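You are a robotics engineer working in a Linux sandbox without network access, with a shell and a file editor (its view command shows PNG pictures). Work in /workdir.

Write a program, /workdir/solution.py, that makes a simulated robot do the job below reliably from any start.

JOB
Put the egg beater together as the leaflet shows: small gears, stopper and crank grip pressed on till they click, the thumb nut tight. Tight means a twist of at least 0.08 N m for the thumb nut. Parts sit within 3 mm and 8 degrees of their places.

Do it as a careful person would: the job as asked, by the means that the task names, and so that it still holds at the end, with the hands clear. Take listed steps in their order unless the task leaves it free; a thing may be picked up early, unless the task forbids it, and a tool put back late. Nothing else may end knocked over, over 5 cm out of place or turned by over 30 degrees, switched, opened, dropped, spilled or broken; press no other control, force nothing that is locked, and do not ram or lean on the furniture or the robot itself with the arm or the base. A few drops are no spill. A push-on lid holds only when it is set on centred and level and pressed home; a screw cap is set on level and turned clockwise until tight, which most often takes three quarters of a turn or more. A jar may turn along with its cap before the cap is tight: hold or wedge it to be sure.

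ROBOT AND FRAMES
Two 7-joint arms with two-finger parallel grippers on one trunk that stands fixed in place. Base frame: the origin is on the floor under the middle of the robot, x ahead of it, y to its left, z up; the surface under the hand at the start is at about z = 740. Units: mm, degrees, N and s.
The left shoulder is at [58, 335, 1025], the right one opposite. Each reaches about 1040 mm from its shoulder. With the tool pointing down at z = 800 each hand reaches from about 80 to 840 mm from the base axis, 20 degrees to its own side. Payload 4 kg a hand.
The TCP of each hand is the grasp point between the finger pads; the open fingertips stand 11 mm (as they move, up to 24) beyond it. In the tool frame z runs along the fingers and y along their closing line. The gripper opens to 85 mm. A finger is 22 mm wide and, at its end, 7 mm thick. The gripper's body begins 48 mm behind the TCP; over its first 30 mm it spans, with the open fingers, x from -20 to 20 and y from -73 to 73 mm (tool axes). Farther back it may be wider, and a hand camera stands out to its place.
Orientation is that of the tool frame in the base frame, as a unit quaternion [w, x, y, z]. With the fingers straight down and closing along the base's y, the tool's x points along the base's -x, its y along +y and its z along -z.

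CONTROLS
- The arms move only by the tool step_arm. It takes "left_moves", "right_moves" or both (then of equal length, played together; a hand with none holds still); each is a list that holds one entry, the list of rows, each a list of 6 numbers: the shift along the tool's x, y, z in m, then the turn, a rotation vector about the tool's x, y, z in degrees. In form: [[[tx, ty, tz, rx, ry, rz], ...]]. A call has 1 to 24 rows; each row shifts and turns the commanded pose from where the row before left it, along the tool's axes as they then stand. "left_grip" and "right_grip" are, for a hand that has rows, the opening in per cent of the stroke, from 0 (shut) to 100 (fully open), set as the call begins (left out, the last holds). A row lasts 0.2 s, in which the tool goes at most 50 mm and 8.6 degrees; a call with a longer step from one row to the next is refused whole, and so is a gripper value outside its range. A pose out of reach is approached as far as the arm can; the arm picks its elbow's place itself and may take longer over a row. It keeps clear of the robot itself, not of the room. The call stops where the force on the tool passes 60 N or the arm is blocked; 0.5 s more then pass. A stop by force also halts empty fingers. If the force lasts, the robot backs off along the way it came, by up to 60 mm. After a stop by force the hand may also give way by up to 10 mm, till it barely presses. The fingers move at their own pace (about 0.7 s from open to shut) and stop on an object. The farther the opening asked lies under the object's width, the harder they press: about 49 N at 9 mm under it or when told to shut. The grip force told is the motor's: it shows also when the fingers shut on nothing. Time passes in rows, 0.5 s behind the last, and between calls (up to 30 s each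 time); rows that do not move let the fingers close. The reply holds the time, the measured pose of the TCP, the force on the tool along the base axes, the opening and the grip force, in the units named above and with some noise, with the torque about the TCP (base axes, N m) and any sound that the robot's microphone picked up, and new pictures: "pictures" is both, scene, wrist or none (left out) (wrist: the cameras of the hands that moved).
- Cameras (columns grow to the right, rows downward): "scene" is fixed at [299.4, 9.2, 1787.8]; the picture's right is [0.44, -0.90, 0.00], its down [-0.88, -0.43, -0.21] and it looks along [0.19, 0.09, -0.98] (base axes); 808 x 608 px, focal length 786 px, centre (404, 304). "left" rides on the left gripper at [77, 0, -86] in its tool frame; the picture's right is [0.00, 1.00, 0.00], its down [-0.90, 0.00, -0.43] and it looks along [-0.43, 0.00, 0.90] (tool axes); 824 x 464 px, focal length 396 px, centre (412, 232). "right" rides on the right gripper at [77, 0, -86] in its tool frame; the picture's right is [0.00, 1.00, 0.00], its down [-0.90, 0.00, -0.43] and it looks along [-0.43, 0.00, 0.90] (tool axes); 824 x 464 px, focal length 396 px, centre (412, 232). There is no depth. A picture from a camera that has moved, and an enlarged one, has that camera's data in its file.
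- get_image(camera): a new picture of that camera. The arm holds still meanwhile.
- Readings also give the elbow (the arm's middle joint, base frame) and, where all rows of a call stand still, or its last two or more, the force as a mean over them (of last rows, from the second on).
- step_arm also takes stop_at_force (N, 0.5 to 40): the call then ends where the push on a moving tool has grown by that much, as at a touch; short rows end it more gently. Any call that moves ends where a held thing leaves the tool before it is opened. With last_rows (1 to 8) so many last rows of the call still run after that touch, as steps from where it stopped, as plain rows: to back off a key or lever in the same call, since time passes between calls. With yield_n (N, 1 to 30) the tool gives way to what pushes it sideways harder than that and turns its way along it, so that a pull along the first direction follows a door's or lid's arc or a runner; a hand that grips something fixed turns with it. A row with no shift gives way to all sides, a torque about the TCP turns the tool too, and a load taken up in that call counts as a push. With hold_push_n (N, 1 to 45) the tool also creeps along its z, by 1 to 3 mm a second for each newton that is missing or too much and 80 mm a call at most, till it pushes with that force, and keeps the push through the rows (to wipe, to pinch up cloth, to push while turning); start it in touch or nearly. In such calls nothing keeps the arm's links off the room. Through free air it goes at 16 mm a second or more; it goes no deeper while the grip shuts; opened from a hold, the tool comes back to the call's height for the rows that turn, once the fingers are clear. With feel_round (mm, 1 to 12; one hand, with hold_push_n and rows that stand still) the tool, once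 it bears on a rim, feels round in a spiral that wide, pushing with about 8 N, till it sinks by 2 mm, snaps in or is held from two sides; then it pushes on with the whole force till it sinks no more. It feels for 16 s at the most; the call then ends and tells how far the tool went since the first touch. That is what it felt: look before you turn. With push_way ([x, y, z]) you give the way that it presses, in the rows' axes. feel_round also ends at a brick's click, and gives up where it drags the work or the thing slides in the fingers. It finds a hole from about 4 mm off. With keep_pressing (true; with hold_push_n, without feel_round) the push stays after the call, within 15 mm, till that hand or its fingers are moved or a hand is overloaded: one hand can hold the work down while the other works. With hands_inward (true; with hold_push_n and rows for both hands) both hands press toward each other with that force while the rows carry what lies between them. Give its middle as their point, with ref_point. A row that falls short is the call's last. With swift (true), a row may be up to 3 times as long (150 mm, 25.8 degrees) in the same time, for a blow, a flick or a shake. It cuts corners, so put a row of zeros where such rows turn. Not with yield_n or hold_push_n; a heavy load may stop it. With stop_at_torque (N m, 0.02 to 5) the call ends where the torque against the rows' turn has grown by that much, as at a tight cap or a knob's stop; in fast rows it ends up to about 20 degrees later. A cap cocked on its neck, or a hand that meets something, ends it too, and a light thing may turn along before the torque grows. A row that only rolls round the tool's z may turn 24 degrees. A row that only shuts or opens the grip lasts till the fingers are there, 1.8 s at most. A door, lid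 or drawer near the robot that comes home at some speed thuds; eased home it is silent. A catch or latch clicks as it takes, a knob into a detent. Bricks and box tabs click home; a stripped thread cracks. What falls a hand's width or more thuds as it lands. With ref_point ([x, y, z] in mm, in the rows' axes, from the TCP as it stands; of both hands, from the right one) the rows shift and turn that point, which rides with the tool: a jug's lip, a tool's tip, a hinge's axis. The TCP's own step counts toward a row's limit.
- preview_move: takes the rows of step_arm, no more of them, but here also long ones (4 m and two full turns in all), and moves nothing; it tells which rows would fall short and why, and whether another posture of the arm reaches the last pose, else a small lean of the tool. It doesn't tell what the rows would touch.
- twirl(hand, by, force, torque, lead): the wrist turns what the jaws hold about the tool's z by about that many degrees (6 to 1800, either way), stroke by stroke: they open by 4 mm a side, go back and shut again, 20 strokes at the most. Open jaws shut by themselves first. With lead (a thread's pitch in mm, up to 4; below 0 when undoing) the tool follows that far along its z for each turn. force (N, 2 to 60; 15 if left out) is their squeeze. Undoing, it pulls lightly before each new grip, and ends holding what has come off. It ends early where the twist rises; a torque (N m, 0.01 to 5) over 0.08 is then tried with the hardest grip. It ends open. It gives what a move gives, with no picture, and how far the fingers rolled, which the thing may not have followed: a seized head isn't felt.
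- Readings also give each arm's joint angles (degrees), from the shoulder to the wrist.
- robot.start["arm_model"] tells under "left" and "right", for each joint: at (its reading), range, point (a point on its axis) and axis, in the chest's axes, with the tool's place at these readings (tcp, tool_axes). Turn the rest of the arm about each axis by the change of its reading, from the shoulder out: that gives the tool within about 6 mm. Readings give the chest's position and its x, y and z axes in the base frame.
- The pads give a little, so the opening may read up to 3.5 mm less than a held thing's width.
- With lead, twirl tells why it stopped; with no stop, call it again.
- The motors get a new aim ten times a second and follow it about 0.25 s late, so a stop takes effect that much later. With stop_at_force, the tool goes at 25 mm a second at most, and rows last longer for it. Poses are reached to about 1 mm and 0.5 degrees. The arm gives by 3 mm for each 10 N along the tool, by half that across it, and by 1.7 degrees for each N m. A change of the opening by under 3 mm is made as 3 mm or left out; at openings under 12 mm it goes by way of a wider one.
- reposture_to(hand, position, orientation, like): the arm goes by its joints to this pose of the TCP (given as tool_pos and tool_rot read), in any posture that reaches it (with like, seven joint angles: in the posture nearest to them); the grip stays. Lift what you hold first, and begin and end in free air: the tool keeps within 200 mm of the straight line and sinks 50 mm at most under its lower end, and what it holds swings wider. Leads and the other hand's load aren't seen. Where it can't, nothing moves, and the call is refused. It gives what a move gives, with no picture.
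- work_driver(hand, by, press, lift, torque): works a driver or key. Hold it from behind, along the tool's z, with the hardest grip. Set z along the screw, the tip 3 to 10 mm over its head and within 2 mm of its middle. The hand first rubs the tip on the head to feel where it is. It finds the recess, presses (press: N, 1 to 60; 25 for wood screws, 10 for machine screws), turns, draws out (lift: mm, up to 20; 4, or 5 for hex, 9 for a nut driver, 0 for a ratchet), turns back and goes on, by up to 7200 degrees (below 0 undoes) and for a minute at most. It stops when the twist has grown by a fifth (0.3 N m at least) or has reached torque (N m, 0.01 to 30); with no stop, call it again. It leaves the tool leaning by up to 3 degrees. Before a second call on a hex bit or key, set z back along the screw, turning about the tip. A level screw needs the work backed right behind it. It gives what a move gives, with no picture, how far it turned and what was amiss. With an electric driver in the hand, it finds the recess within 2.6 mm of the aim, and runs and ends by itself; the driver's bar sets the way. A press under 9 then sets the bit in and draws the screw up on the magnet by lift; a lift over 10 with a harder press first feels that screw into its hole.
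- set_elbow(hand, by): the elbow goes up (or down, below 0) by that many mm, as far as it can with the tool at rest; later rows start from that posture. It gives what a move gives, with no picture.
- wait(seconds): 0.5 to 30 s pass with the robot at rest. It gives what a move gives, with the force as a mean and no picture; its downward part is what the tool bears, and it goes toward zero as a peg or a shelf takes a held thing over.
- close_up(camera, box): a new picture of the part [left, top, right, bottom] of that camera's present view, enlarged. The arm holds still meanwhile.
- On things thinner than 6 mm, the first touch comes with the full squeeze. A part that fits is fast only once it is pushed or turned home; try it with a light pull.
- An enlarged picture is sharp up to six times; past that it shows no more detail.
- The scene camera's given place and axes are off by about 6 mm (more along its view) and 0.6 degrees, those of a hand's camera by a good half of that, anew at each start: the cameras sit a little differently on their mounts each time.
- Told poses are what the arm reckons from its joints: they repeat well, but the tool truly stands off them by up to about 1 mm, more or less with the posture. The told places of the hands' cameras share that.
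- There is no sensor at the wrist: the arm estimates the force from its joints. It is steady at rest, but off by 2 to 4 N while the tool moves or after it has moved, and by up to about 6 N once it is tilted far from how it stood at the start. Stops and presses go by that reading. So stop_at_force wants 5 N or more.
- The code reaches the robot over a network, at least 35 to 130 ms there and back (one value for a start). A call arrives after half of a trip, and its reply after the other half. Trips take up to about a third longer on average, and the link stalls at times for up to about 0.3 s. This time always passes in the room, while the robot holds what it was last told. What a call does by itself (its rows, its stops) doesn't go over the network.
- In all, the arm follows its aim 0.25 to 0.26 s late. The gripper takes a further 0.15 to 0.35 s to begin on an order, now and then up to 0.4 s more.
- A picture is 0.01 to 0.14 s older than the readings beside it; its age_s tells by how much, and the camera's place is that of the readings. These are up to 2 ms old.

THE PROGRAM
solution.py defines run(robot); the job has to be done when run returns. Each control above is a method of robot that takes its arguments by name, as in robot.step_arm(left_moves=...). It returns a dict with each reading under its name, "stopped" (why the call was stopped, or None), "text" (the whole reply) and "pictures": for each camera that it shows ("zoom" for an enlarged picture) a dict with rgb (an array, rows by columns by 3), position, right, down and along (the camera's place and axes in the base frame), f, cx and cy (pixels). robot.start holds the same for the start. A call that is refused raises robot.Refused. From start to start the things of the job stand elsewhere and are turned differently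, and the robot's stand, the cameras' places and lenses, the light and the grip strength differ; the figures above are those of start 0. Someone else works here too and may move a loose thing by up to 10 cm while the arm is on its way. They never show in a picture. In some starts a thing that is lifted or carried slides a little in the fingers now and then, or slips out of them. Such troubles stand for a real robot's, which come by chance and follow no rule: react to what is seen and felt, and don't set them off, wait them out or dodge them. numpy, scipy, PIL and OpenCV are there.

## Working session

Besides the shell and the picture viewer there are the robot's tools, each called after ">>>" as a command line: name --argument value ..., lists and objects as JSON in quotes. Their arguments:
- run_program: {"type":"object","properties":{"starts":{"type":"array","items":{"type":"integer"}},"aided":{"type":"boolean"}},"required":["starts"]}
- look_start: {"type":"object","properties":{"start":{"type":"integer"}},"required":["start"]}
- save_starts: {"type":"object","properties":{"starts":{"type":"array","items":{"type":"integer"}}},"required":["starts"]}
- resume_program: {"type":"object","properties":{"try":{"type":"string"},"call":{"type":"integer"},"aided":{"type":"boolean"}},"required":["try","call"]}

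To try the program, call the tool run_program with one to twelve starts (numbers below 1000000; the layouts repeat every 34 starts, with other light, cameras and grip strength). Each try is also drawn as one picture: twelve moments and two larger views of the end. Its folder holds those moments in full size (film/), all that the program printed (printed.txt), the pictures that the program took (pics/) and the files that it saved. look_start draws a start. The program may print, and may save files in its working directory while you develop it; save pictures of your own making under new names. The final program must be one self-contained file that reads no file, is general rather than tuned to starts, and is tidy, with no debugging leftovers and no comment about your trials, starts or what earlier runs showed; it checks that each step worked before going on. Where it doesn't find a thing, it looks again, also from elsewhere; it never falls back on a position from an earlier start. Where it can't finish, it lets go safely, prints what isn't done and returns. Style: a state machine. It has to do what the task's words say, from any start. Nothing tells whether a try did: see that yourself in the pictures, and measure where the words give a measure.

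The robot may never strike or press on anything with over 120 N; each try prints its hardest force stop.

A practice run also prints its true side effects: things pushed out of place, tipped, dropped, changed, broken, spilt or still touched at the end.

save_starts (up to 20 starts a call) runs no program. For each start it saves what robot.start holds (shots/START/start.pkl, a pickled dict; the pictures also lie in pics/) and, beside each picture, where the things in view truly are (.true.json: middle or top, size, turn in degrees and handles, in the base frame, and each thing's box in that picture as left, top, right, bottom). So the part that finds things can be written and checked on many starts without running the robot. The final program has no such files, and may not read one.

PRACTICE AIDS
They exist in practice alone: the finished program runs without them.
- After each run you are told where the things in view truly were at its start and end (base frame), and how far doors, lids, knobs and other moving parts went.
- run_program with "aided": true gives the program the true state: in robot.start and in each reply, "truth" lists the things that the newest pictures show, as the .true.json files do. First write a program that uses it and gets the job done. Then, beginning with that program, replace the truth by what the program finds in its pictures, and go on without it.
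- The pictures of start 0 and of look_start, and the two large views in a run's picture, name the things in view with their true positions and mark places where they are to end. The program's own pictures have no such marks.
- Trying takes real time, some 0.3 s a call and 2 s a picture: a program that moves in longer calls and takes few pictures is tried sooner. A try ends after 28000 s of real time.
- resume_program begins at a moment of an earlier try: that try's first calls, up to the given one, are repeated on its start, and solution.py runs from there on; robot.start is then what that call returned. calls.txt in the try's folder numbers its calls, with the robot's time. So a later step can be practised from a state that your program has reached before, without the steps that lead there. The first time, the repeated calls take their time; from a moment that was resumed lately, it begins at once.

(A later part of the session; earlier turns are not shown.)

```bash
cd /workdir && cat src/80_steps.py src/75_planning.py
```

```text
# ---------------------------------------------------------------------------
# The leaflet's steps
# ---------------------------------------------------------------------------

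@dataclass(eq=False)
class Step:
    """A part and its seat, which is a point of the part that an earlier step has put on.

    Heights count from the seat: the part first passes its host at entry, must find its way in at mouth, and comes
    to rest at rest. It is spun against the deck by spin and any multiple of period, and is loose sideways by play.
    """
    name: str
    kind: Kind
    host: "Step" = None
    seat: tuple = (0, 0, 0)
    entry: float = 0.0
    mouth: float = 0.0
    rest: float = 0.0
    play: float = 0.0
    spin: float = 0.0
    period: int = 15
    fastening: str = ""

    part: Thing = None
    done: bool = False
    engaged: bool = False
    tight: bool = False
    fastenings_tried: int = 0
    setbacks: int = 0
    grasps_tried: list = field(default_factory=list)

    @property
    def catch(self):
        """Below this height the part has found its way in."""
        return max(self.rest + 1.3, self.mouth - 2.5)

    @property
    def clicked(self):
        return self.engaged and self.fastening == "press"


def leaflet_steps():
    tub = Step("tub", TUB, done=True)
    deck = Step("deck on the tub", DECK, tub, (0, 0, DECK_OVER_TUB), 7.0, 6.0, play=2.0, period=360)
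    whisks = [Step(f"{which} whisk in its hole", WHISK, deck, (x, 0, 0), 62.0, 5.0)
              for which, x in (("first", WHISK_X), ("second", -WHISK_X))]
    gears = [Step(f"{which} small gear pressed on", GEAR, whisk, (0, 0, 4), 12.0, 12.0,
                  spin=15.0, period=30, fastening="press") for which, whisk in zip(("first", "second"), whisks)]
    stopper = Step("stopper pressed in", STOPPER, deck, (*FILLER, -5), 5.0, 5.0, fastening="press")
    wheel = Step("crank wheel on the post", WHEEL, deck, (0, 0, 4), 37.7, 27.7, period=360)
    collar = Step("collar on the post", COLLAR, deck, (0, 0, 23.4), 18.3, 8.3)
    nut = Step("thumb nut tight", NUT, deck, (0, 0, 32), 9.7, 9.7, rest=7.1, fastening="screw")
    grip = Step("crank grip pressed on", GRIP, wheel, (CRANK_LENGTH, 0, 20), 12.9, 12.9, fastening="press")
    return [tub, deck, *whisks, *gears, stopper, wheel, collar, nut, grip]


class Work:
    """The steps, and where what they have built stands."""

    def __init__(self, world, lookout):
        self.world, self.lookout = world, lookout
        self.steps = leaflet_steps()

    @property
    def base(self):
        """The top of the work: the deck once it is on, and the tub before."""
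        tub, deck = self.steps[:2]
        return deck.part if deck.done else tub.part

    def step_for(self, kind):
        return next(step for step in self.steps if step.kind is kind)

    def face_tub(self):
        """The deck fits either way round: choose so that pressing the stopper can't tip the tub off the mat."""
        tub = self.step_for(TUB).part
        tub.pose = max(tub.pose, tub.pose.spun(180),
                       key=lambda pose: np.min(MAT_HALF - np.abs(self.world.on_mat(pose.apply((*FILLER, 0)))[:2])))

    def seat(self, step, like=None):
        """Where a step's part belongs; with like, spun as near to that pose as it may be."""
        seat = Pose(step.host.part.pose.apply(step.seat), self.base.pose.spun(step.spin).R)
        if like is None:
            return seat
        turned = bearing((seat.R.T @ like.R)[:, 0])
        return seat.spun(turned - wrap(turned, step.period) * bool(step.kind.shape.spin_period))

    def offset(self, step):
        """How far a step's part is beside its seat, and how far above it."""
        x, y, z = step.part.pose.p - self.seat(step).p
        return math.hypot(x, y), z

    def has_caught(self, step):
        """Whether a step's part stands upright on the way down to its seat."""
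        aside, height = self.offset(step)
        highest = max(step.catch + 0.7, step.rest + 3.2)
        return aside < 2.4 + 1.5 * step.play and -3.0 < height < highest and step.part.pose.tilt < 7.0

    def deck_seat(self):
        """Where the deck belongs on the tub, the way round that it lies."""
        tub, deck = (step.part.pose for step in self.steps[:2])
        return min((tub.raised(DECK_OVER_TUB).spun(a) for a in (0, 180)), key=deck.angle)

    def covers_tub(self):
        deck, seat = self.step_for(DECK).part.pose, self.deck_seat()
        return deck.distance(seat) < 6.0 and deck.angle(seat) < 6.0

    def is_home(self, step):
        if step.kind is DECK and not self.covers_tub():
            return False
        steepest = min(5.0, math.degrees(2.5 / step.kind.shape.radius))
        return self.has_caught(step) and self.offset(step)[1] < 2.2 and step.part.pose.tilt < steepest

    def hangs_in_hole(self, step):
        """Whether a step's part is a whisk that reaches through the deck, however askew."""
        aside, height = self.offset(step)
        return step.kind in WHISKS and aside < 20.0 and height < 20.0 and step.part.pose.tilt < 55.0

    def build_in(self, step):
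        pose = step.part.pose
        step.part.pose = Pose((*pose.p[:2], self.seat(step).p[2]), frame(UP, pose.R[:, 0]))
        step.done = step.part.built_in = step.host.part.built_in = True
        if step.kind is GEAR:
            self.join(step.host, step)

    def join(self, whisk, gear):
        """From now on a whisk and the gear that is pressed on it are one part."""
        whisk.kind, whisk.spin, whisk.period = GEARED_WHISK, gear.spin, gear.period
        whisk.part.kind, whisk.part.pose = GEARED_WHISK, gear.part.pose.raised(-gear.seat[2])
        self.world.things.remove(gear.part)
        self.steps.remove(gear)

    def free_whisks(self):
        """The steps of the whisks that only lie in their holes, as the crank wheel is not yet over them."""
        covered = self.step_for(WHEEL).done
        return [step for step in self.steps if step.done and step.kind in WHISKS and not covered]

    def screens(self, but, also=None):
        things = [step.part for step in self.steps[1:] if step.done] + [also]
        return [(thing.shape, thing.pose) for thing in things if thing not in (but, None)]

    def move(self, pose, rider=None):
        """Take it that the deck is at a pose, with the tub under it, all that is built and a part that sits on it."""
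        tub, deck = (step.part for step in self.steps[:2])
        spin = turn(UP, pose.yaw - deck.pose.yaw)
        change = Pose(pose.p - spin @ deck.pose.p, spin)
        for thing in [step.part for step in self.steps[1:] if step.done] + [rider] * (rider is not None):
            thing.pose = change @ thing.pose
        tub.pose = deck.pose.raised(MAT - deck.pose.p[2])

    def track(self, views, rider=None, held=None):
        """Follow the deck as it is nudged about; tell whether the pictures show it."""
        deck = self.base
        if deck.kind is not DECK:
            return True
        start, screens = deck.pose.raised(MAT + DECK_OVER_TUB - deck.pose.p[2]), self.screens(deck, rider or held)
        pose, _ = fit_closely(deck.shape, start, views, 5.0, LEVEL, screens, 5)
        pose, merit = fit(deck.shape, pose, views, 1.5, UPRIGHT, screens)
        if merit > PLAIN:
            self.move(pose, rider)
        return merit > PLAIN

    def track_host(self, step, views):
        """Follow the part that carries a step's seat, which has some play on the deck."""
        host = step.host.part
        if host is not self.base:
            pose, merit = fit_closely(host.shape, host.pose, views, 2.5, LEVEL, self.screens(host, step.part), 4)
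            if merit > (0.7 if host.kind is WHEEL else LIKELY):
                if np.linalg.norm(pose.apply(step.seat) - host.pose.apply(step.seat)) < 4.0:
                    host.pose = pose

    def track_tub(self):
        """Look in under the deck for the tub, as the one may have been moved without the other."""
        tub, deck = (step.part for step in self.steps[:2])
        views, screens = self.lookout.views_round(tub, low=True), [(deck.shape, deck.pose)]
        pose, merit = fit_closely(tub.shape, tub.pose, views, 5.0, LEVEL, screens)
        if merit < 0.6:
            poses = [tub.pose.spun(a) for a in range(-90, 90, 5)]
            found, _ = find_large(TUB, poses, level_shifts(110, 110, 5), views, screens)
            pose, merit = fit_closely(tub.shape, found.pose, views, 3.0, LEVEL, screens)
        if merit > 0.6:
            tub.pose = pose

    def track_crank(self, views, rider=None):
        """Follow the crank wheel as it turns on its post; as one tooth looks like the next, try several."""
        step, grip = self.step_for(WHEEL), self.step_for(GRIP)
        if step.done:
            wheel, screens = step.part, self.screens(step.part, rider)
            found = [fit(wheel.shape, wheel.pose.spun(a), views, 1.5, LEVEL, screens) for a in range(-45, 46, 3)]
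            pose, merit = max(found, key=lambda result: result[1] - 0.001 * result[0].angle(wheel.pose))
            if merit > PLAIN:
                wheel.pose = pose
            if grip.done:
                grip.part.pose = self.seat(grip)

    def crank_turn(self):
        """How far the crank points away from where the leaflet shows it."""
        return wrap(self.step_for(WHEEL).part.pose.yaw - self.base.pose.yaw, 360)

    def has_risen(self, view, held):
        """Whether a picture shows the deck lifted along with a held part."""
        deck = self.base
        pose, merit = fit_closely(deck.shape, deck.pose, [view], 7.0, FREE, self.screens(deck, held))
        return merit > PLAIN and pose.apply(deck.pose.local(held.pose.p))[2] - held.pose.p[2] > 1.8

    def rides_on_rim(self, views, rider=None):
        """Whether pictures from two sides show the deck up on the tub's rim."""
        deck = self.base
        if deck.kind is not DECK:
            return False
        pose, merit = fit_closely(deck.shape, deck.pose, views, 7.0, FREE, self.screens(deck, rider), 4)
        if merit > 0.6 and pose.p[2] > MAT + DECK_OVER_TUB + 2.3:
            self.move(pose, rider)
            return True
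        return False

    def find(self, rider=None):
        """Look for the deck from farther off, as it has been moved."""
        deck = self.base
        if deck.kind is DECK:
            views = self.lookout.views_round(deck, distance=230.0)
            poses = [deck.pose.spun(a) for a in range(-60, 61, 3)]
            plate, merit = find_large(PLATE, poses, level_shifts(130, 130, 6), views)
            if merit > PLAIN:
                self.move(plate.pose, rider)
            if not (self.track(views, rider) or self.rides_on_rim(views, rider)):
                raise Trouble("the deck is not to be seen on the tub")


# ---------------------------------------------------------------------------
# Choosing how to take a part and set it down
# ---------------------------------------------------------------------------

SPINS = np.arange(0, 360, 15)
PLAY = 10.0
BRUSH = 3.4


def exit_shifts(way):
    return [way * mm for mm in (5, 12, 25, STAND_OFF)] + [way * STAND_OFF + UP * mm for mm in (20, 45, 70)]


class Grasp:
    """A way of holding a part: the tool's pose in the part's frame, at each of the spins about its axis.

    In a skew grasp the fingers come down askew to a lying part, which swings into line as they shut.
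    """

    def __init__(self, kind, hold, tool, cost, skew=0.0):
        self.hold, self.cost = hold, hold.penalty + cost + abs(skew) / 20
        play = PLAY + 0.5 * abs(skew)
        self.opening = hold.width + play
        self.skin, self.core = gripper_skin(hold.width, play), gripper_skin(hold.width, play, BRUSH)
        pivot = Pose(UP * np.mean(hold.span))
        askew = pivot @ Pose(R=turn((1, 0, 0), skew)) @ pivot.inverse() @ tool
        self.holding, self.taking = ([Pose().spun(spin) @ pose for spin in SPINS] for pose in (tool, askew))
        skin = gripper_skin(hold.width + play - 7.0, 7.0)
        tools = self.taking if kind.shape.spin_period == 360 else self.taking[:1]
        gaps = [min(kind.shape.distance(backed(t, mm).apply(skin)).min() for mm in (0, 15)) for t in tools]
        self.usable = np.resize(np.array(gaps) > 1.0, len(SPINS)) & np.isfinite(cost)


def round_grasp(kind, hold, lean, depth, shallow=False, skew=0.0):
    """The tool leans about its closing line, and the pads' leading corner goes to a depth.

    A shallow grasp keeps the pads within the part's girth, so that they clear the top that it lies on.
    """
    tip, side = fingertip(hold.width), 1.0 if lean <= 0 else -1.0
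    aside = float(np.interp(abs(lean), (0, 20, 45, 70), (11, 5, 0, -5)))
    if shallow:
        aside = max(aside, PAD_WIDTH * math.cos(math.radians(lean)) - hold.width / 2 + 1.5, -2.6)
    R = turn((0, 1, 0), lean) @ FINGERS_DOWN
    corner = R @ (side * PAD_WIDTH / 2, 0.0, tip)
    flip = turn((1, 0, 0), 180 if hold.from_below else 0)
    tool = Pose(UP * depth + flip @ (np.array([-side * aside, 0.0, 0.0]) - corner), flip @ R)
    sideways, _, along = tool.local(UP * np.linspace(*hold.span, 12)[:, None]).T
    bite = float(np.minimum(PAD_WIDTH / 2 - np.abs(sideways), tip - along).max())
    cost = abs(lean) / 30 + 0.3 * max(0.0, 6.0 - bite) + 0.1 * shallow + 0.1 * (lean < 0)
    return Grasp(kind, hold, tool, cost if bite > 2.2 else np.inf, skew)


def end_grasp(kind, hold, depth, side):
    tool = Pose((fingertip(hold.width) - depth, 0.0, np.mean(hold.span)), frame((-1, 0, 0), (0, side, 0)))
    return Grasp(kind, hold, tool, 0.15 * (max(hold.depths) - depth))


@functools.lru_cache(maxsize=None)
def grasps(kind):
    """Every grasp of a part, the plainest first."""
    result = []
    for hold in kind.holds:
        if hold.endwise:
            result += [end_grasp(kind, hold, depth, side) for depth in hold.depths for side in (1, -1)]
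            continue
        for lean, depth in itertools.product(hold.leans, hold.depths):
            result.append(round_grasp(kind, hold, lean, depth))
            if 20 < hold.width < 32 and abs(lean) >= 20:
                result.append(round_grasp(kind, hold, lean, depth, shallow=True))
            if 20 < hold.width < 32 and abs(lean) >= 70 and max(kind.rests) > 45:
                result += [round_grasp(kind, hold, lean, depth, skew=skew) for skew in (-30, -15, 15, 30)]
    return sorted((grasp for grasp in result if grasp.usable.any()), key=lambda grasp: grasp.cost)


def rate_tools(arm, tools, skin, skip, rise=0.0, core=None):
    """What it costs to bring the tool to each of some poses and away again; inf where it can't be done.

    With a core, the gripper's skin may brush things at a high cost, as long as that core stays clear.
    """
    world, costs, core = arm.world, np.full(len(tools), np.inf), skin if core is None else core
    strains = np.array([arm.strain(tool) if tool.axis[2] < -0.25 else np.inf for tool in tools])
    for k in np.flatnonzero(strains < 1.0):
        strains[k] = max(strains[k], arm.strain(backed(tools[k], STAND_OFF)), arm.strain(tools[k].raised(rise)))
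    able = np.flatnonzero(strains < 1.0)
    standing = [thing for thing in world.things if thing.kind is not MAT_KIND]
    able = able[world.clearance([tools[k] for k in able], skin[skin[:, 2] > -60.0], standing) > 0.4]
    able = able[world.clearance([tools[k] for k in able], core, skip) > 0.4]
    way_in = ((0, 6), (15, 2), (30, 0), (STAND_OFF, 0), (STAND_OFF, 25), (STAND_OFF, 55))
    for k in able:
        near = [backed(tools[k], back).raised(up) for back, up in way_in]
        room = world.clearance(near, skin, skip).min()
        if room > 1.0 or (core is not skin and world.clearance(near, core, skip).min() > 0.4):
            costs[k] = (1.5 * strains[k] ** 2 + (angle_between(tools[k].axis, -UP) / 45) ** 2
                        + float(np.interp(room, (-3.0, 1.0, 7.0), (12.0, 1.8, 0.0)))
                        + 0.1 * world.trespass(tools[k].apply(skin), tools[k].p))
    return costs


@dataclass
class Target:
    """Where a part is to go, spun by any multiple of period; at rise above it, the camera should show the marks."""
    pose: Pose
    period: int = 15
    rise: float = 40.0
    marks: np.ndarray = None


@dataclass
class Plan:
    """One arm takes a part with a grasp, moves it out along a way, and sets it down at a goal."""
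    cost: float
    arm: Arm
    grasp: Grasp
    taking: Pose
    holding: Pose
    way_out: np.ndarray
    goal: Pose


class Planner:
    """Plans for one part as it lies."""

    def __init__(self, thing, arms, banned=()):
        self.thing, self.arms, self.banned = thing, arms, banned
        self.world = arms[0].world
        hull = thing.hull
        self.pose = thing.pose.raised(float(np.clip((self.world.floor(hull) - hull[:, 2]).max(), 0.0, 2.0)))
        self.pick_costs, self.ways_out = {}, {}

    def picks(self, arm, grasp):
        if (arm, grasp) not in self.pick_costs:
            tools = [self.pose @ tool for tool in grasp.taking]
            costs = rate_tools(arm, tools, grasp.skin, (self.thing,), 80.0, grasp.core)
            costs[~grasp.usable] = np.inf
            for k, tool in enumerate(tools):
                costs[k] += 2.0 * sum(arm is other and tool.angle(pose) < 25 for other, pose in self.banned)
            self.pick_costs[arm, grasp] = costs
        return self.pick_costs[arm, grasp]

    def places(self, arm, grasp, target):
        tools = [target.pose @ tool for tool in grasp.holding]
        costs = rate_tools(arm, tools, grasp.skin, (self.thing,), target.rise)
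        for k in np.flatnonzero(np.isfinite(costs)) if target.marks is not None else ():
            shown = arm.would_see(target.marks, tools[k].raised(target.rise), grasp.hold.width)
            costs[k] += np.interp(shown, (0.16, 0.32), (5.0, 0.0))
        return costs

    def room(self, pose, skin, shifts):
        return self.world.clearance([pose.shifted(shift) for shift in shifts], skin, (self.thing,)).min()

    def exits(self):
        """The ways along which the part itself can come free."""
        hull = self.thing.shape.hull
        least = min(self.room(self.pose, hull, [np.zeros(3)]), 0.0) - 1.0
        ways = [UP] + [slanted(slant, azimuth) for slant in (30, 60, 85) for azimuth in range(0, 360, 45)]
        return [way for way in ways if self.room(self.pose, hull, exit_shifts(way)) > least]

    def way_out(self, grasp, k):
        """The steepest exit that the gripper can follow too, or None."""
        if (grasp, k) not in self.ways_out:
            tool, skin = self.pose @ grasp.taking[k], gripper_skin(grasp.hold.width)
            if self.room(tool, skin, [np.zeros(3)]) < 0.0:
                skin = gripper_skin(grasp.hold.width, 0.0, BRUSH)
            least = min(self.room(tool, skin, [np.zeros(3)]) - 0.3, 0.5)
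            self.ways_out[grasp, k] = next(
                (way for way in self.exits if self.room(tool, skin, exit_shifts(way)) > least), None)
        return self.ways_out[grasp, k]

    def hidden(self, tool):
        """The share of the part that the camera cannot see as the fingers stand before it."""
        return 1.0 - self.world.shows(self.thing, backed(self.pose @ tool, STAND_OFF).apply(CAMERA_IN_TOOL.p))

    def to(self, target, limit=np.inf):
        """The cheapest plan that brings the part to a target."""
        best = None
        allowed = (SPINS[None] - SPINS[:, None]) % target.period == 0
        for grasp, arm in itertools.product(grasps(self.thing.kind), self.arms):
            if grasp.cost >= limit:
                break
            picks = self.picks(arm, grasp)
            if grasp.cost + picks.min() >= limit:
                continue
            totals = np.where(allowed, grasp.cost + picks[:, None] + self.places(arm, grasp, target), np.inf)
            for k in np.argsort(totals.min(axis=1)):
                j = int(totals[k].argmin())
                if totals[k, j] >= limit:
                    break
                way = self.way_out(grasp, k)
                if way is None:
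                    continue
                cost = totals[k, j] + angle_between(way, UP) / 60 + 1.5 * self.hidden(grasp.taking[k])
                if cost < limit:
                    limit, spun = cost, target.pose.spun(SPINS[j] - SPINS[k])
                    best = Plan(cost, arm, grasp, grasp.taking[k], grasp.holding[k], way, spun)
        return best

    def by_way_of_mat(self, target, limit=np.inf):
        """The first half of the cheapest plan that lays the part on the mat and takes it anew."""
        best, kind, world = None, self.thing.kind, self.world
        for spot in free_spots(world, self.thing, (self.pose.p + target.pose.p) / 2, kind.shape.radius + 10.0):
            for rest in rests_at(kind, spot):
                first = self.to(Target(rest), limit)
                if first is not None:
                    with world.supposing(self.thing, first.goal):
                        second = Planner(self.thing, self.arms).to(target, limit - first.cost)
                    if second is not None:
                        best, limit = first, first.cost + second.cost
            if best is not None:
                break
        return best


def rests_at(kind, spot):
    """The ways that a part may be laid on a spot of the mat, but for its spin."""
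    return [resting(kind.shape, turn(heading(azimuth), tilt), spot, MAT)
            for tilt in kind.rests for azimuth in (range(0, 360, 45) if tilt else (0,))]


def free_spots(world, thing, near, least_room):
    """A few roomy places on the mat, well apart, those that are handy for both arms first."""
    places = world.the(MAT_KIND).pose.apply(level_shifts(130, 320, 15) + UP * MAT_THICKNESS)
    room = np.full(len(places), 120.0)
    for other in world.things:
        if other is not thing and other.kind is not MAT_KIND:
            room = np.minimum(room, other.shape.distance(other.pose.local(places + 10 * UP)))
    worth = room - 0.15 * np.linalg.norm(places - near, axis=1) - 0.15 * np.linalg.norm(places - (520, 0, MAT), axis=1)
    worth[room < least_room] = -np.inf
    spots = []
    while len(spots) < 4 and np.isfinite(worth.max()):
        spots.append(places[worth.argmax()])
        worth[np.linalg.norm(places - spots[-1], axis=1) < 110] = -np.inf
    return spots


def plan_laying_down(arm, grasp):
    """Where on the mat a held part is best laid: in a way that it rests, or failing that as it hangs."""
    world, load = arm.world, arm.load
    spots = free_spots(world, load, arm.tool.p, 0.6 * load.shape.radius)
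    if not spots:
        raise Trouble("there is no room on the mat")
    for spot in spots:
        rests = [rest.spun(spin) for rest in rests_at(load.kind, spot) for spin in SPINS]
        costs = rate_tools(arm, [rest @ load.pose.inverse() for rest in rests], grasp.skin, (), 40.0)
        costs[world.clearance([rest.raised(4.0) for rest in rests], load.shape.hull) < 3.5] = np.inf
        if np.isfinite(costs.min()):
            return rests[int(costs.argmin())]
    return resting(load.shape, (arm.tool @ load.pose).R, spots[0], MAT)


def plan_presses(arms, part, host):
    """Arms and tool poses whose shut fingertips meet the middle of a part's top, the best first."""
    top, options = part.pose.apply(UP * part.shape.hull[:, 2].max()), []
    for lean, arm in itertools.product(range(-30, 31, 10), arms):
        R = turn((0, 1, 0), lean) @ FINGERS_DOWN
        tip = (-np.sign(lean) * PAD_WIDTH / 2, 0.0, fingertip(0.0))
        tools = [Pose(top).spun(spin) @ Pose(-R @ tip, R) for spin in SPINS]
        costs = rate_tools(arm, tools, gripper_skin(0, 2 * PLAY), (part, host), 35.0)
        options += [(cost + abs(lean) / 10 + tool.angle(arm.tool) / 180 + tool.distance(arm.tool) / 600, arm, tool)
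                    for cost, tool in zip(costs, tools) if np.isfinite(cost)]
    return [option[1:] for option in sorted(options, key=lambda option: option[0])]


def plan_strokes(arms, part, hold, stroke=0):
    """Arms and grasps from which a part on the work can be turned clockwise by a stroke, the best first."""
    options, count = [], 1 + stroke // (SPINS[1] - SPINS[0])
    for lean, arm in itertools.product(range(-30, 31, 10), arms):
        grasp = round_grasp(part.kind, hold, lean, hold.depths[0])
        tools = [Pose(part.pose.p) @ tool for tool in grasp.holding]
        costs = rate_tools(arm, tools, grasp.skin, (part,), 10.0)
        for k, tool in enumerate(tools):
            cost = np.take(costs, k - np.arange(count), mode="wrap").max()
            if np.isfinite(cost):
                options.append((cost + abs(lean) / 10 + tool.angle(arm.tool) / 900, arm, grasp.holding[k]))
    return [option[1:] for option in sorted(options, key=lambda option: option[0])]
```

```bash
cd /workdir && cat src/50_world.py src/60_arm.py src/70_views.py
```

```text
# ---------------------------------------------------------------------------
# What is known to be on the table, and how near the gripper comes to it
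# ---------------------------------------------------------------------------

WORK_AREA = np.array([330.0, 490.0])


class World:
    def __init__(self):
        self.things = []

    def all(self, kind):
        return [thing for thing in self.things if thing.kind is kind]

    def loose(self, kind):
        return [thing for thing in self.all(kind) if not thing.built_in]

    def the(self, kind):
        return next(iter(self.all(kind)), None)

    @staticmethod
    @contextlib.contextmanager
    def supposing(thing, pose):
        real, thing.pose = thing.pose, pose
        try:
            yield
        finally:
            thing.pose = real

    def on_mat(self, points):
        return self.the(MAT_KIND).pose.local(points)

    def in_work_area(self, point):
        return bool(np.all(np.abs(self.on_mat(point)[:2]) < WORK_AREA))

    def floor(self, points):
        """The height of the mat or the table under each point."""
        return np.where(np.all(np.abs(self.on_mat(points)[..., :2]) < MAT_HALF, axis=-1), MAT, TABLE)

    def shelf(self, point):
        """The height of the work's top if a point is over it, else None."""
        tub = self.the(TUB)
        if tub is not None and np.all(np.abs(tub.pose.local(point)[:2]) < (90, 63)):
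            return MAT + DECK_OVER_TUB
        return None

    def floors_near(self, point):
        """The heights at which a part may rest near a point."""
        return sorted({*self.floor(point + ring(35.0, 0.0, 12)), self.shelf(point)} - {None})

    def trespass(self, points, near):
        """How deep points dip into the room beyond the mat's ends, where cloths and dishes lie, save near a place."""
        beyond = np.abs(self.on_mat(points)[:, 1]) - MAT_HALF[1] - 12.0
        depth = np.minimum(beyond, TABLE + 55.0 - points[:, 2])
        return float(np.max(depth[np.linalg.norm(points - near, axis=1) > 45.0], initial=0.0))

    def hovering(self, thing, skip=()):
        """How far a thing is from resting on anything, or how deep it is sunk in."""
        return abs(float(self.distances(thing.hull, (thing, *skip)).min()))

    @staticmethod
    def overlap(a, b):
        return b.shape.distance(b.pose.local(a.pose.apply(a.shape.core))).min() < 0.0

    def distances(self, points, skip=(), ground=True, reach=30.0):
        """Distance (up to reach) from each point to the nearest thing."""
        nearest, (x, y, z) = np.full(len(points), reach), points.T.copy()
        if ground:
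            nearest = np.minimum(nearest, z - TABLE)
        for thing in self.things:
            if thing in skip or (thing.kind is MAT_KIND and not ground):
                continue
            hull = thing.hull.T.copy()
            low, high = hull.min(axis=1) - reach, hull.max(axis=1) + reach
            near = np.flatnonzero((z < high[2]) & (x > low[0]) & (x < high[0]) & (y > low[1]) & (y < high[1]))
            if len(near):
                nearest[near] = np.minimum(nearest[near], thing.shape.distance(thing.pose.local(points[near])))
        return nearest

    def clearance(self, poses, skin, skip=(), reach=8.0):
        """For each pose, how near (up to reach) a skin of points that is put there comes to anything."""
        result = []
        for first in range(0, len(poses), 100):
            points = np.concatenate([pose.apply(skin) for pose in poses[first:first + 100]])
            result.append(self.distances(points, skip, reach=reach).reshape(-1, len(skin)).min(axis=1))
        return np.concatenate(result) if result else np.zeros(0)

    def in_sight(self, points, eye, skip=()):
        """The share of the points that nothing hides from an eye there."""
        steps = np.arange(6.0, 170.0, 3.0)[:, None]
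        trails = points[:, None] + steps * unit(eye - points)[:, None]
        free = self.distances(trails.reshape(-1, 3), skip, False, 1.0).reshape(len(points), -1) > 0.5
        return float(free.all(axis=1).mean())

    def shows(self, thing, eye):
        """The share of a thing that other things do not hide from an eye there."""
        hull = thing.hull
        return self.in_sight((hull[::max(1, len(hull) // 12)] + thing.middle) / 2, eye, (thing,))

    def screens(self, point, skip=()):
        """The things that may hide something at a point."""
        return [(thing.shape, thing.pose) for thing in self.things
                if thing not in skip and thing.kind not in (MAT_KIND, LEAFLET, TUB)
                and thing.shape.distance(thing.pose.local(point)) < 70]


# ---------------------------------------------------------------------------
# An arm with its gripper and its camera
# ---------------------------------------------------------------------------

STILL = [0.0] * 6
STAND_OFF = 45.0


class Trouble(Exception):
    """A move or a step did not come out as planned."""


class OutOfReach(Trouble):
    pass


def backed(tool, mm):
    return tool.shifted(-mm * tool.axis)


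def sweep(start, goal, twist, count):
    """Poses on the straight way from start to goal, the tool rolling by twist on the way."""
    swing = Rotation.from_matrix(goal.R @ turn(UP, -twist) @ start.R.T).as_rotvec()
    return [start.nudged(share * np.concatenate([goal.p - start.p, swing])).spun(share * twist)
            for share in np.linspace(0.0, 1.0, count + 1)]


def twists(start, goal):
    """The rolls about the tool's axis that lead to the goal: the short way round, then the long way."""
    normal = np.cross(start.axis, goal.axis)
    swung = turn(normal, angle_between(start.axis, goal.axis)) @ start.R if normal.any() else start.R
    short = bearing((swung.T @ goal.R)[:, 0])
    return short, short - math.copysign(360.0, short)


def roof(heights):
    """The lowest concave line over evenly spaced heights."""
    line = np.array(heights, float)
    for i, j in itertools.combinations(range(len(line)), 2):
        line[i:j + 1] = np.maximum(line[i:j + 1], np.linspace(heights[i], heights[j], j - i + 1))
    return line


def row_between(a, b):
    vector = Rotation.from_matrix(a.R.T @ b.R).as_rotvec(degrees=True)
    return [float(v) for v in (*(a.local(b.p) / 1000.0), *vector)]


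class Arm:
    UPPER_ARM, FOREARM = 421.0, 314.0
    ELBOW_UP = [0, 20, 0, 80, 0, 80, 0]
    ROWS_A_CALL = 24
    TRAVEL_MARGIN = 18.0
    LOWEST_FLIGHT = MAT + 62.0
    GIVE_ASIDE = 0.12
    PRESS_FORCES = (11.0, 18.0, 25.0, 32.0, 39.0, 45.0, 45.0)

    def __init__(self, robot, side, world):
        self.robot, self.side, self.world = robot, side, world
        self.outward = 1.0 if side == "left" else -1.0
        self.shoulder = np.array(robot.start["chest position"]) + robot.start["arm_model"][side]["point"][1]
        self.home = Pose((380.0, 520.0 * self.outward, 1070.0), frame(-UP, heading(0.0)))
        self.outstretched = Pose((600.0, 520.0 * self.outward, 1180.0), frame((1.0, 0.0, -0.6), UP))
        self.lens = Lens()
        picture = robot.start["pictures"][side]
        self.picture_size = np.array(picture["rgb"].shape[1::-1], float)
        self.focal_length, self.picture_centre = picture["f"], np.array([picture["cx"], picture["cy"]])
        self.load = None
        self.partner = None
        self.heard_click = False
        self.read(robot.start)

    def read(self, reply):
        w, x, y, z = reply[f"{self.side}_tool_rot"]
        self.tool = Pose(reply[f"{self.side}_tool_pos"], Rotation.from_quat([x, y, z, w]).as_matrix())
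        self.gap = float(reply[f"{self.side}_finger_gap"])
        self.joints = np.array(reply[f"{self.side}_joint angles"], float)
        self.force = np.array(reply[f"{self.side}_contact_force"], float)
        self.twist = float(reply[f"{self.side}_moment"][2])
        self.heard_click |= bool(re.search(r"heard:.*(snap|click)", reply.get("text", "")))
        return reply

    # Reach

    def strain(self, pose):
        """0 for a pose that is easy with the elbow up, 1 at the edge of the arm's reach."""
        out = pose.p - WRIST_TO_TCP * pose.axis - self.shoulder
        span = float(np.linalg.norm(out))
        way = out / span
        along = (self.UPPER_ARM ** 2 - self.FOREARM ** 2 + span ** 2) / (2 * span)
        elbow = along * way + math.sqrt(max(self.UPPER_ARM ** 2 - along ** 2, 0.0)) * unit(UP - way[2] * way)
        wrist_bend = angle_between(out - elbow, pose.axis)
        return max(0.0, (span - 620) / 105, (380 - span) / 100, (wrist_bend - 92) / 20, (200 - out[0]) / 100)

    def can_follow(self, poses):
        rows = [row_between(a, b) for a, b in zip([self.tool] + poses, poses)]
        try:
            reply = self.robot.preview_move(**{f"{self.side}_moves": [rows]})
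        except self.robot.Refused:
            return False
        return "fall short" not in reply["text"]

    # Moves

    def step(self, rows, **options):
        """Run rows, in as many calls as they need; stop at the first call that is stopped."""
        if "opening" in options:
            options[f"{self.side}_grip"] = float(np.clip(100.0 * options.pop("opening") / STROKE, 0.0, 100.0))
        for first in range(0, len(rows), self.ROWS_A_CALL):
            batch = {f"{self.side}_moves": [rows[first:first + self.ROWS_A_CALL]]}
            reply = self.read(self.robot.step_arm(**batch, **options))
            if reply["stopped"]:
                break
        return reply

    def follow(self, poses, stride=45.0, **options):
        """Go straight from pose to pose, pausing at sharp corners."""
        rows, last, way = [], self.tool, None
        for pose in poses:
            if pose.distance(last) > 5.0:
                if way is not None and angle_between(way, pose.p - last.p) > 45:
                    rows.append(STILL)
                way = pose.p - last.p
            count = max(1, math.ceil(max(pose.distance(last) / stride, pose.angle(last) / 8.4)))
            stops = [last.towards(pose, k / count) for k in range(count + 1)]
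            rows += [row_between(a, b) for a, b in zip(stops, stops[1:])]
            last = pose
        return self.step(rows, **options)

    def go(self, poses, stride=45.0, **options):
        """Follow poses through free air, and make sure of arriving."""
        for path in (poses, poses[-1:]):
            stopped = self.follow(path, stride, **options)["stopped"]
            if stopped:
                raise Trouble(f"the {self.side} arm was {stopped}")
            if self.tool.distance(poses[-1]) < 6.0 and self.tool.angle(poses[-1]) < 4.0:
                return
            if self.tool.distance(poses[-1]) > 25.0 or self.tool.angle(poses[-1]) > 10.0:
                break
        raise OutOfReach(f"the {self.side} arm fell short")

    def settle(self, goal):
        """Take out what is left of the way to a pose."""
        for _ in range(3):
            if self.tool.distance(goal) > 0.3 or self.tool.angle(goal) > 0.3:
                self.go([goal], 10.0)

    def touch(self, goal, stride, force):
        """Go slowly towards a pose till something pushes back; tell whether it did."""
        return bool(self.follow([goal], stride, stop_at_force=force)["stopped"])

    def bear_down(self, rows, force, **options):
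        """Run rows while the tool pushes straight down."""
        return self.step(rows, hold_push_n=force, push_way=(self.tool.R.T @ -UP).tolist(), **options)

    def press(self, further=0.0):
        """Push down harder and harder till something clicks, if need be some mm further still, and ease off.

        The arm bends aside under the load, and is steered against that, so as not to tip the work.
        """
        touch, calm = self.tool, self.force

        def push(force):
            aim = touch.p + self.GIVE_ASIDE * (self.force - calm)
            self.bear_down([row_between(self.tool, Pose((*aim[:2], self.tool.p[2]), touch.R))] + [STILL] * 4, force)

        for most in self.PRESS_FORCES:
            push(most)
            if self.heard_click:
                break
            if self.tool.p[2] < touch.p[2] - 16.0:
                raise Trouble("the fingertips found nothing to press")
        if further and not self.heard_click:
            self.follow([self.tool.raised(-further)], 0.5)
        for force in (*np.arange(min(self.force[2] - calm[2], most) - 9.0, 5.0, -9.0), 2.0, 2.0):
            push(float(force))

    def set_gap(self, opening):
        self.step([STILL], opening=opening)

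    def withdraw(self):
        self.follow([backed(self.tool, STAND_OFF)], 10.0)

    def skin(self):
        """Points all over the gripper and what it holds."""
        skin = gripper_skin(round(self.gap))
        return skin if self.load is None else np.vstack([skin, self.load.hull])

    def route(self, start, goal, twist, skin):
        """Corners of a way that rises as far as it must to clear what lies between."""
        count = int(np.clip(max(goal.distance(start) / 35, abs(twist) / 20, goal.angle(start) / 20), 2, 16))
        poses = sweep(start, goal, twist, count)
        rises = np.array([max(0.0, self.LOWEST_FLIGHT - pose.apply(skin)[:, 2].min()) for pose in poses])
        blocked = np.arange(count + 1)
        while len(blocked) and rises.max() < 320:
            room = self.world.clearance([poses[k].raised(rises[k]) for k in blocked], skin, (), self.TRAVEL_MARGIN)
            blocked = blocked[room < self.TRAVEL_MARGIN]
            rises[blocked] += 12.0
        padded = np.pad(rises, 1)
        rises = roof(np.maximum(rises, 0.6 * np.maximum(padded[:-2], padded[2:])))
        return [pose.raised(rise) for pose, rise in zip(poses, rises)] + [goal]

    def find_route(self, goal, onward, skin):
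        spare_roll = [goal.spun(12.0), goal.spun(-12.0)] if onward else []
        for twist in twists(self.tool, goal):
            path = self.route(self.tool, goal, twist, skin)
            if self.can_follow(path + spare_roll + list(onward)):
                return path
        return None

    def travel(self, goal, onward=(), opening=None):
        """Go to a pose in free air, in a posture from which the onward poses are in reach too."""
        self.partner.go_home()
        skin, options = self.skin(), {}
        if opening is not None:
            skin, options = np.vstack([skin, gripper_skin(round(opening))]), {"opening": opening}
        path = self.find_route(goal, onward, skin)
        if path is None:
            self.go_home(tidy=True)
            path = self.find_route(goal, onward, skin)
        if path is None:
            raise OutOfReach(f"the {self.side} arm finds no way")
        self.go(path, 45.0 if self.load is None else 32.0, **options)

    def go_home(self, tidy=False):
        """Leave the work free, and straighten out a posture that has drifted."""
        if self.tool.distance(self.home) > 10.0 or self.tool.angle(self.home) > 5.0:
            path = self.find_route(self.home, (), self.skin())
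            if path is None:
                self.follow([self.tool.raised(max(self.home.p[2] - self.tool.p[2], 1.0))])
            else:
                self.go(path)
        if tidy or self.tool.distance(self.home) > 10.0 or np.abs(self.joints[[2, 4]]).max() > 45.0:
            if not self.reposture(self.home):
                self.reposture(self.outstretched)
                self.reposture(self.home)
        if self.tool.distance(self.home) > 10.0:
            raise OutOfReach(f"the {self.side} arm cannot get home")

    def reposture(self, pose):
        """Go to a pose by the joints, ending with the elbow up; tell whether a way was found."""
        x, y, z, w = Rotation.from_matrix(pose.R).as_quat().tolist()
        for _ in range(3):
            with contextlib.suppress(self.robot.Refused):
                self.read(self.robot.reposture_to(hand=self.side, position=pose.p.tolist(),
                                                  orientation=[w, x, y, z], like=self.ELBOW_UP))
                return True
        return False

    # Pictures

    def would_see(self, points, tool, gap):
        """The share of some points that the camera shows past the fingers, with the tool at a pose."""
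        points = tool.local(points)
        q = CAMERA_IN_TOOL.local(points)
        framed = np.all(self.focal_length * np.abs(q[:, :2]) < q[:, 2:] * self.picture_size / 2, axis=1)
        return float(np.mean(framed & ~behind_fingers(CAMERA_IN_TOOL.p, points, gap)))

    def look(self, point=None, radius=None):
        """A picture from the hand's camera: all of it, or enlarged round a point."""
        if point is None:
            picture = self.robot.get_image(camera=self.side)["pictures"][self.side]
        else:
            picture = self.robot.close_up(camera=self.side, box=self.box_round(point, radius))["pictures"]["zoom"]
        return View(picture, self.lens, self.tool, self.gap)

    def box_round(self, point, radius):
        size = self.picture_size
        q = (self.tool @ CAMERA_IN_TOOL @ self.lens.mount).local(point)
        scale = self.focal_length / max(q[2], 20.0)
        half = size / 2 * np.clip(2 * radius * scale / size[1], 1 / 6, 1.0)
        middle = np.clip(self.picture_centre + scale * q[:2], half, size - half)
        return [int(round(v)) for v in (*(middle - half), *(middle + half))]


# ---------------------------------------------------------------------------
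# Choosing where to look from
# ---------------------------------------------------------------------------

def slanted(slant, azimuth):
    """The unit vector that leans so many degrees from the vertical towards an azimuth."""
    return math.cos(math.radians(slant)) * UP + math.sin(math.radians(slant)) * heading(azimuth)


SIGHT_LINES = [UP] + [slanted(slant, azimuth) for slant in (15, 30, 45) for azimuth in range(0, 360, 30)]


def move_to_view(arm, point, distance, cost, thing=None):
    """Put the camera where it faces a point from that distance, or farther if it must; cost rates a camera's pose."""
    world, choices = arm.world, []
    for back, farther in itertools.product(SIGHT_LINES, (0.0, 50.0, 110.0) if thing else (0.0,)):
        eye = point + (distance + farther) * back
        hidden = 1.0 - (world.shows(thing, eye) if thing else world.in_sight(point[None], eye))
        for roll in range(0, 360, 30):
            camera = Pose(eye, frame(-back, heading(roll)))
            tool = camera @ CAMERA_IN_TOOL.inverse()
            strain = arm.strain(tool)
            if strain < 0.95:
                effort = strain + angle_between(tool.axis, -UP) / 90 + tool.angle(arm.tool) / 200
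                choices.append((cost(camera) + 6.0 * hidden + effort + farther / 35, tool))
    tries = 0
    for _, tool in sorted(choices, key=lambda choice: choice[0]):
        if world.clearance([tool], gripper_skin(round(STROKE)), (), Arm.TRAVEL_MARGIN)[0] >= Arm.TRAVEL_MARGIN:
            try:
                return arm.travel(tool, opening=STROKE if arm.load is None else None)
            except OutOfReach:
                tries += 1
                if tries == 3:
                    break
    raise OutOfReach(f"the {arm.side} camera cannot be brought over that place")


def overhead(camera):
    """Straight down, with the picture's top away from the robot."""
    return angle_between(camera.axis, -UP) / 12 + angle_between(camera.R[:, 0], heading(-90)) / 25


def towards(back, roll):
    """A cost that asks for a view from one direction, with the picture's right along a heading."""
    return lambda camera: angle_between(-camera.axis, back) / 10 + angle_between(camera.R[:, 0], heading(roll)) / 25


def apart_from(views, low):
    """A cost that asks for a steep view, or else a low one, well apart from some others."""
    def cost(camera):
        nearest = min((angle_between(camera.axis, view.camera.axis) for view in views), default=90.0)
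        slant = angle_between(camera.axis, -UP)
        return max(0.0, 42.0 - nearest) / 6 + (abs(slant - 45.0) / 5 if low else abs(slant - 25.0) / 30)
    return cost
```

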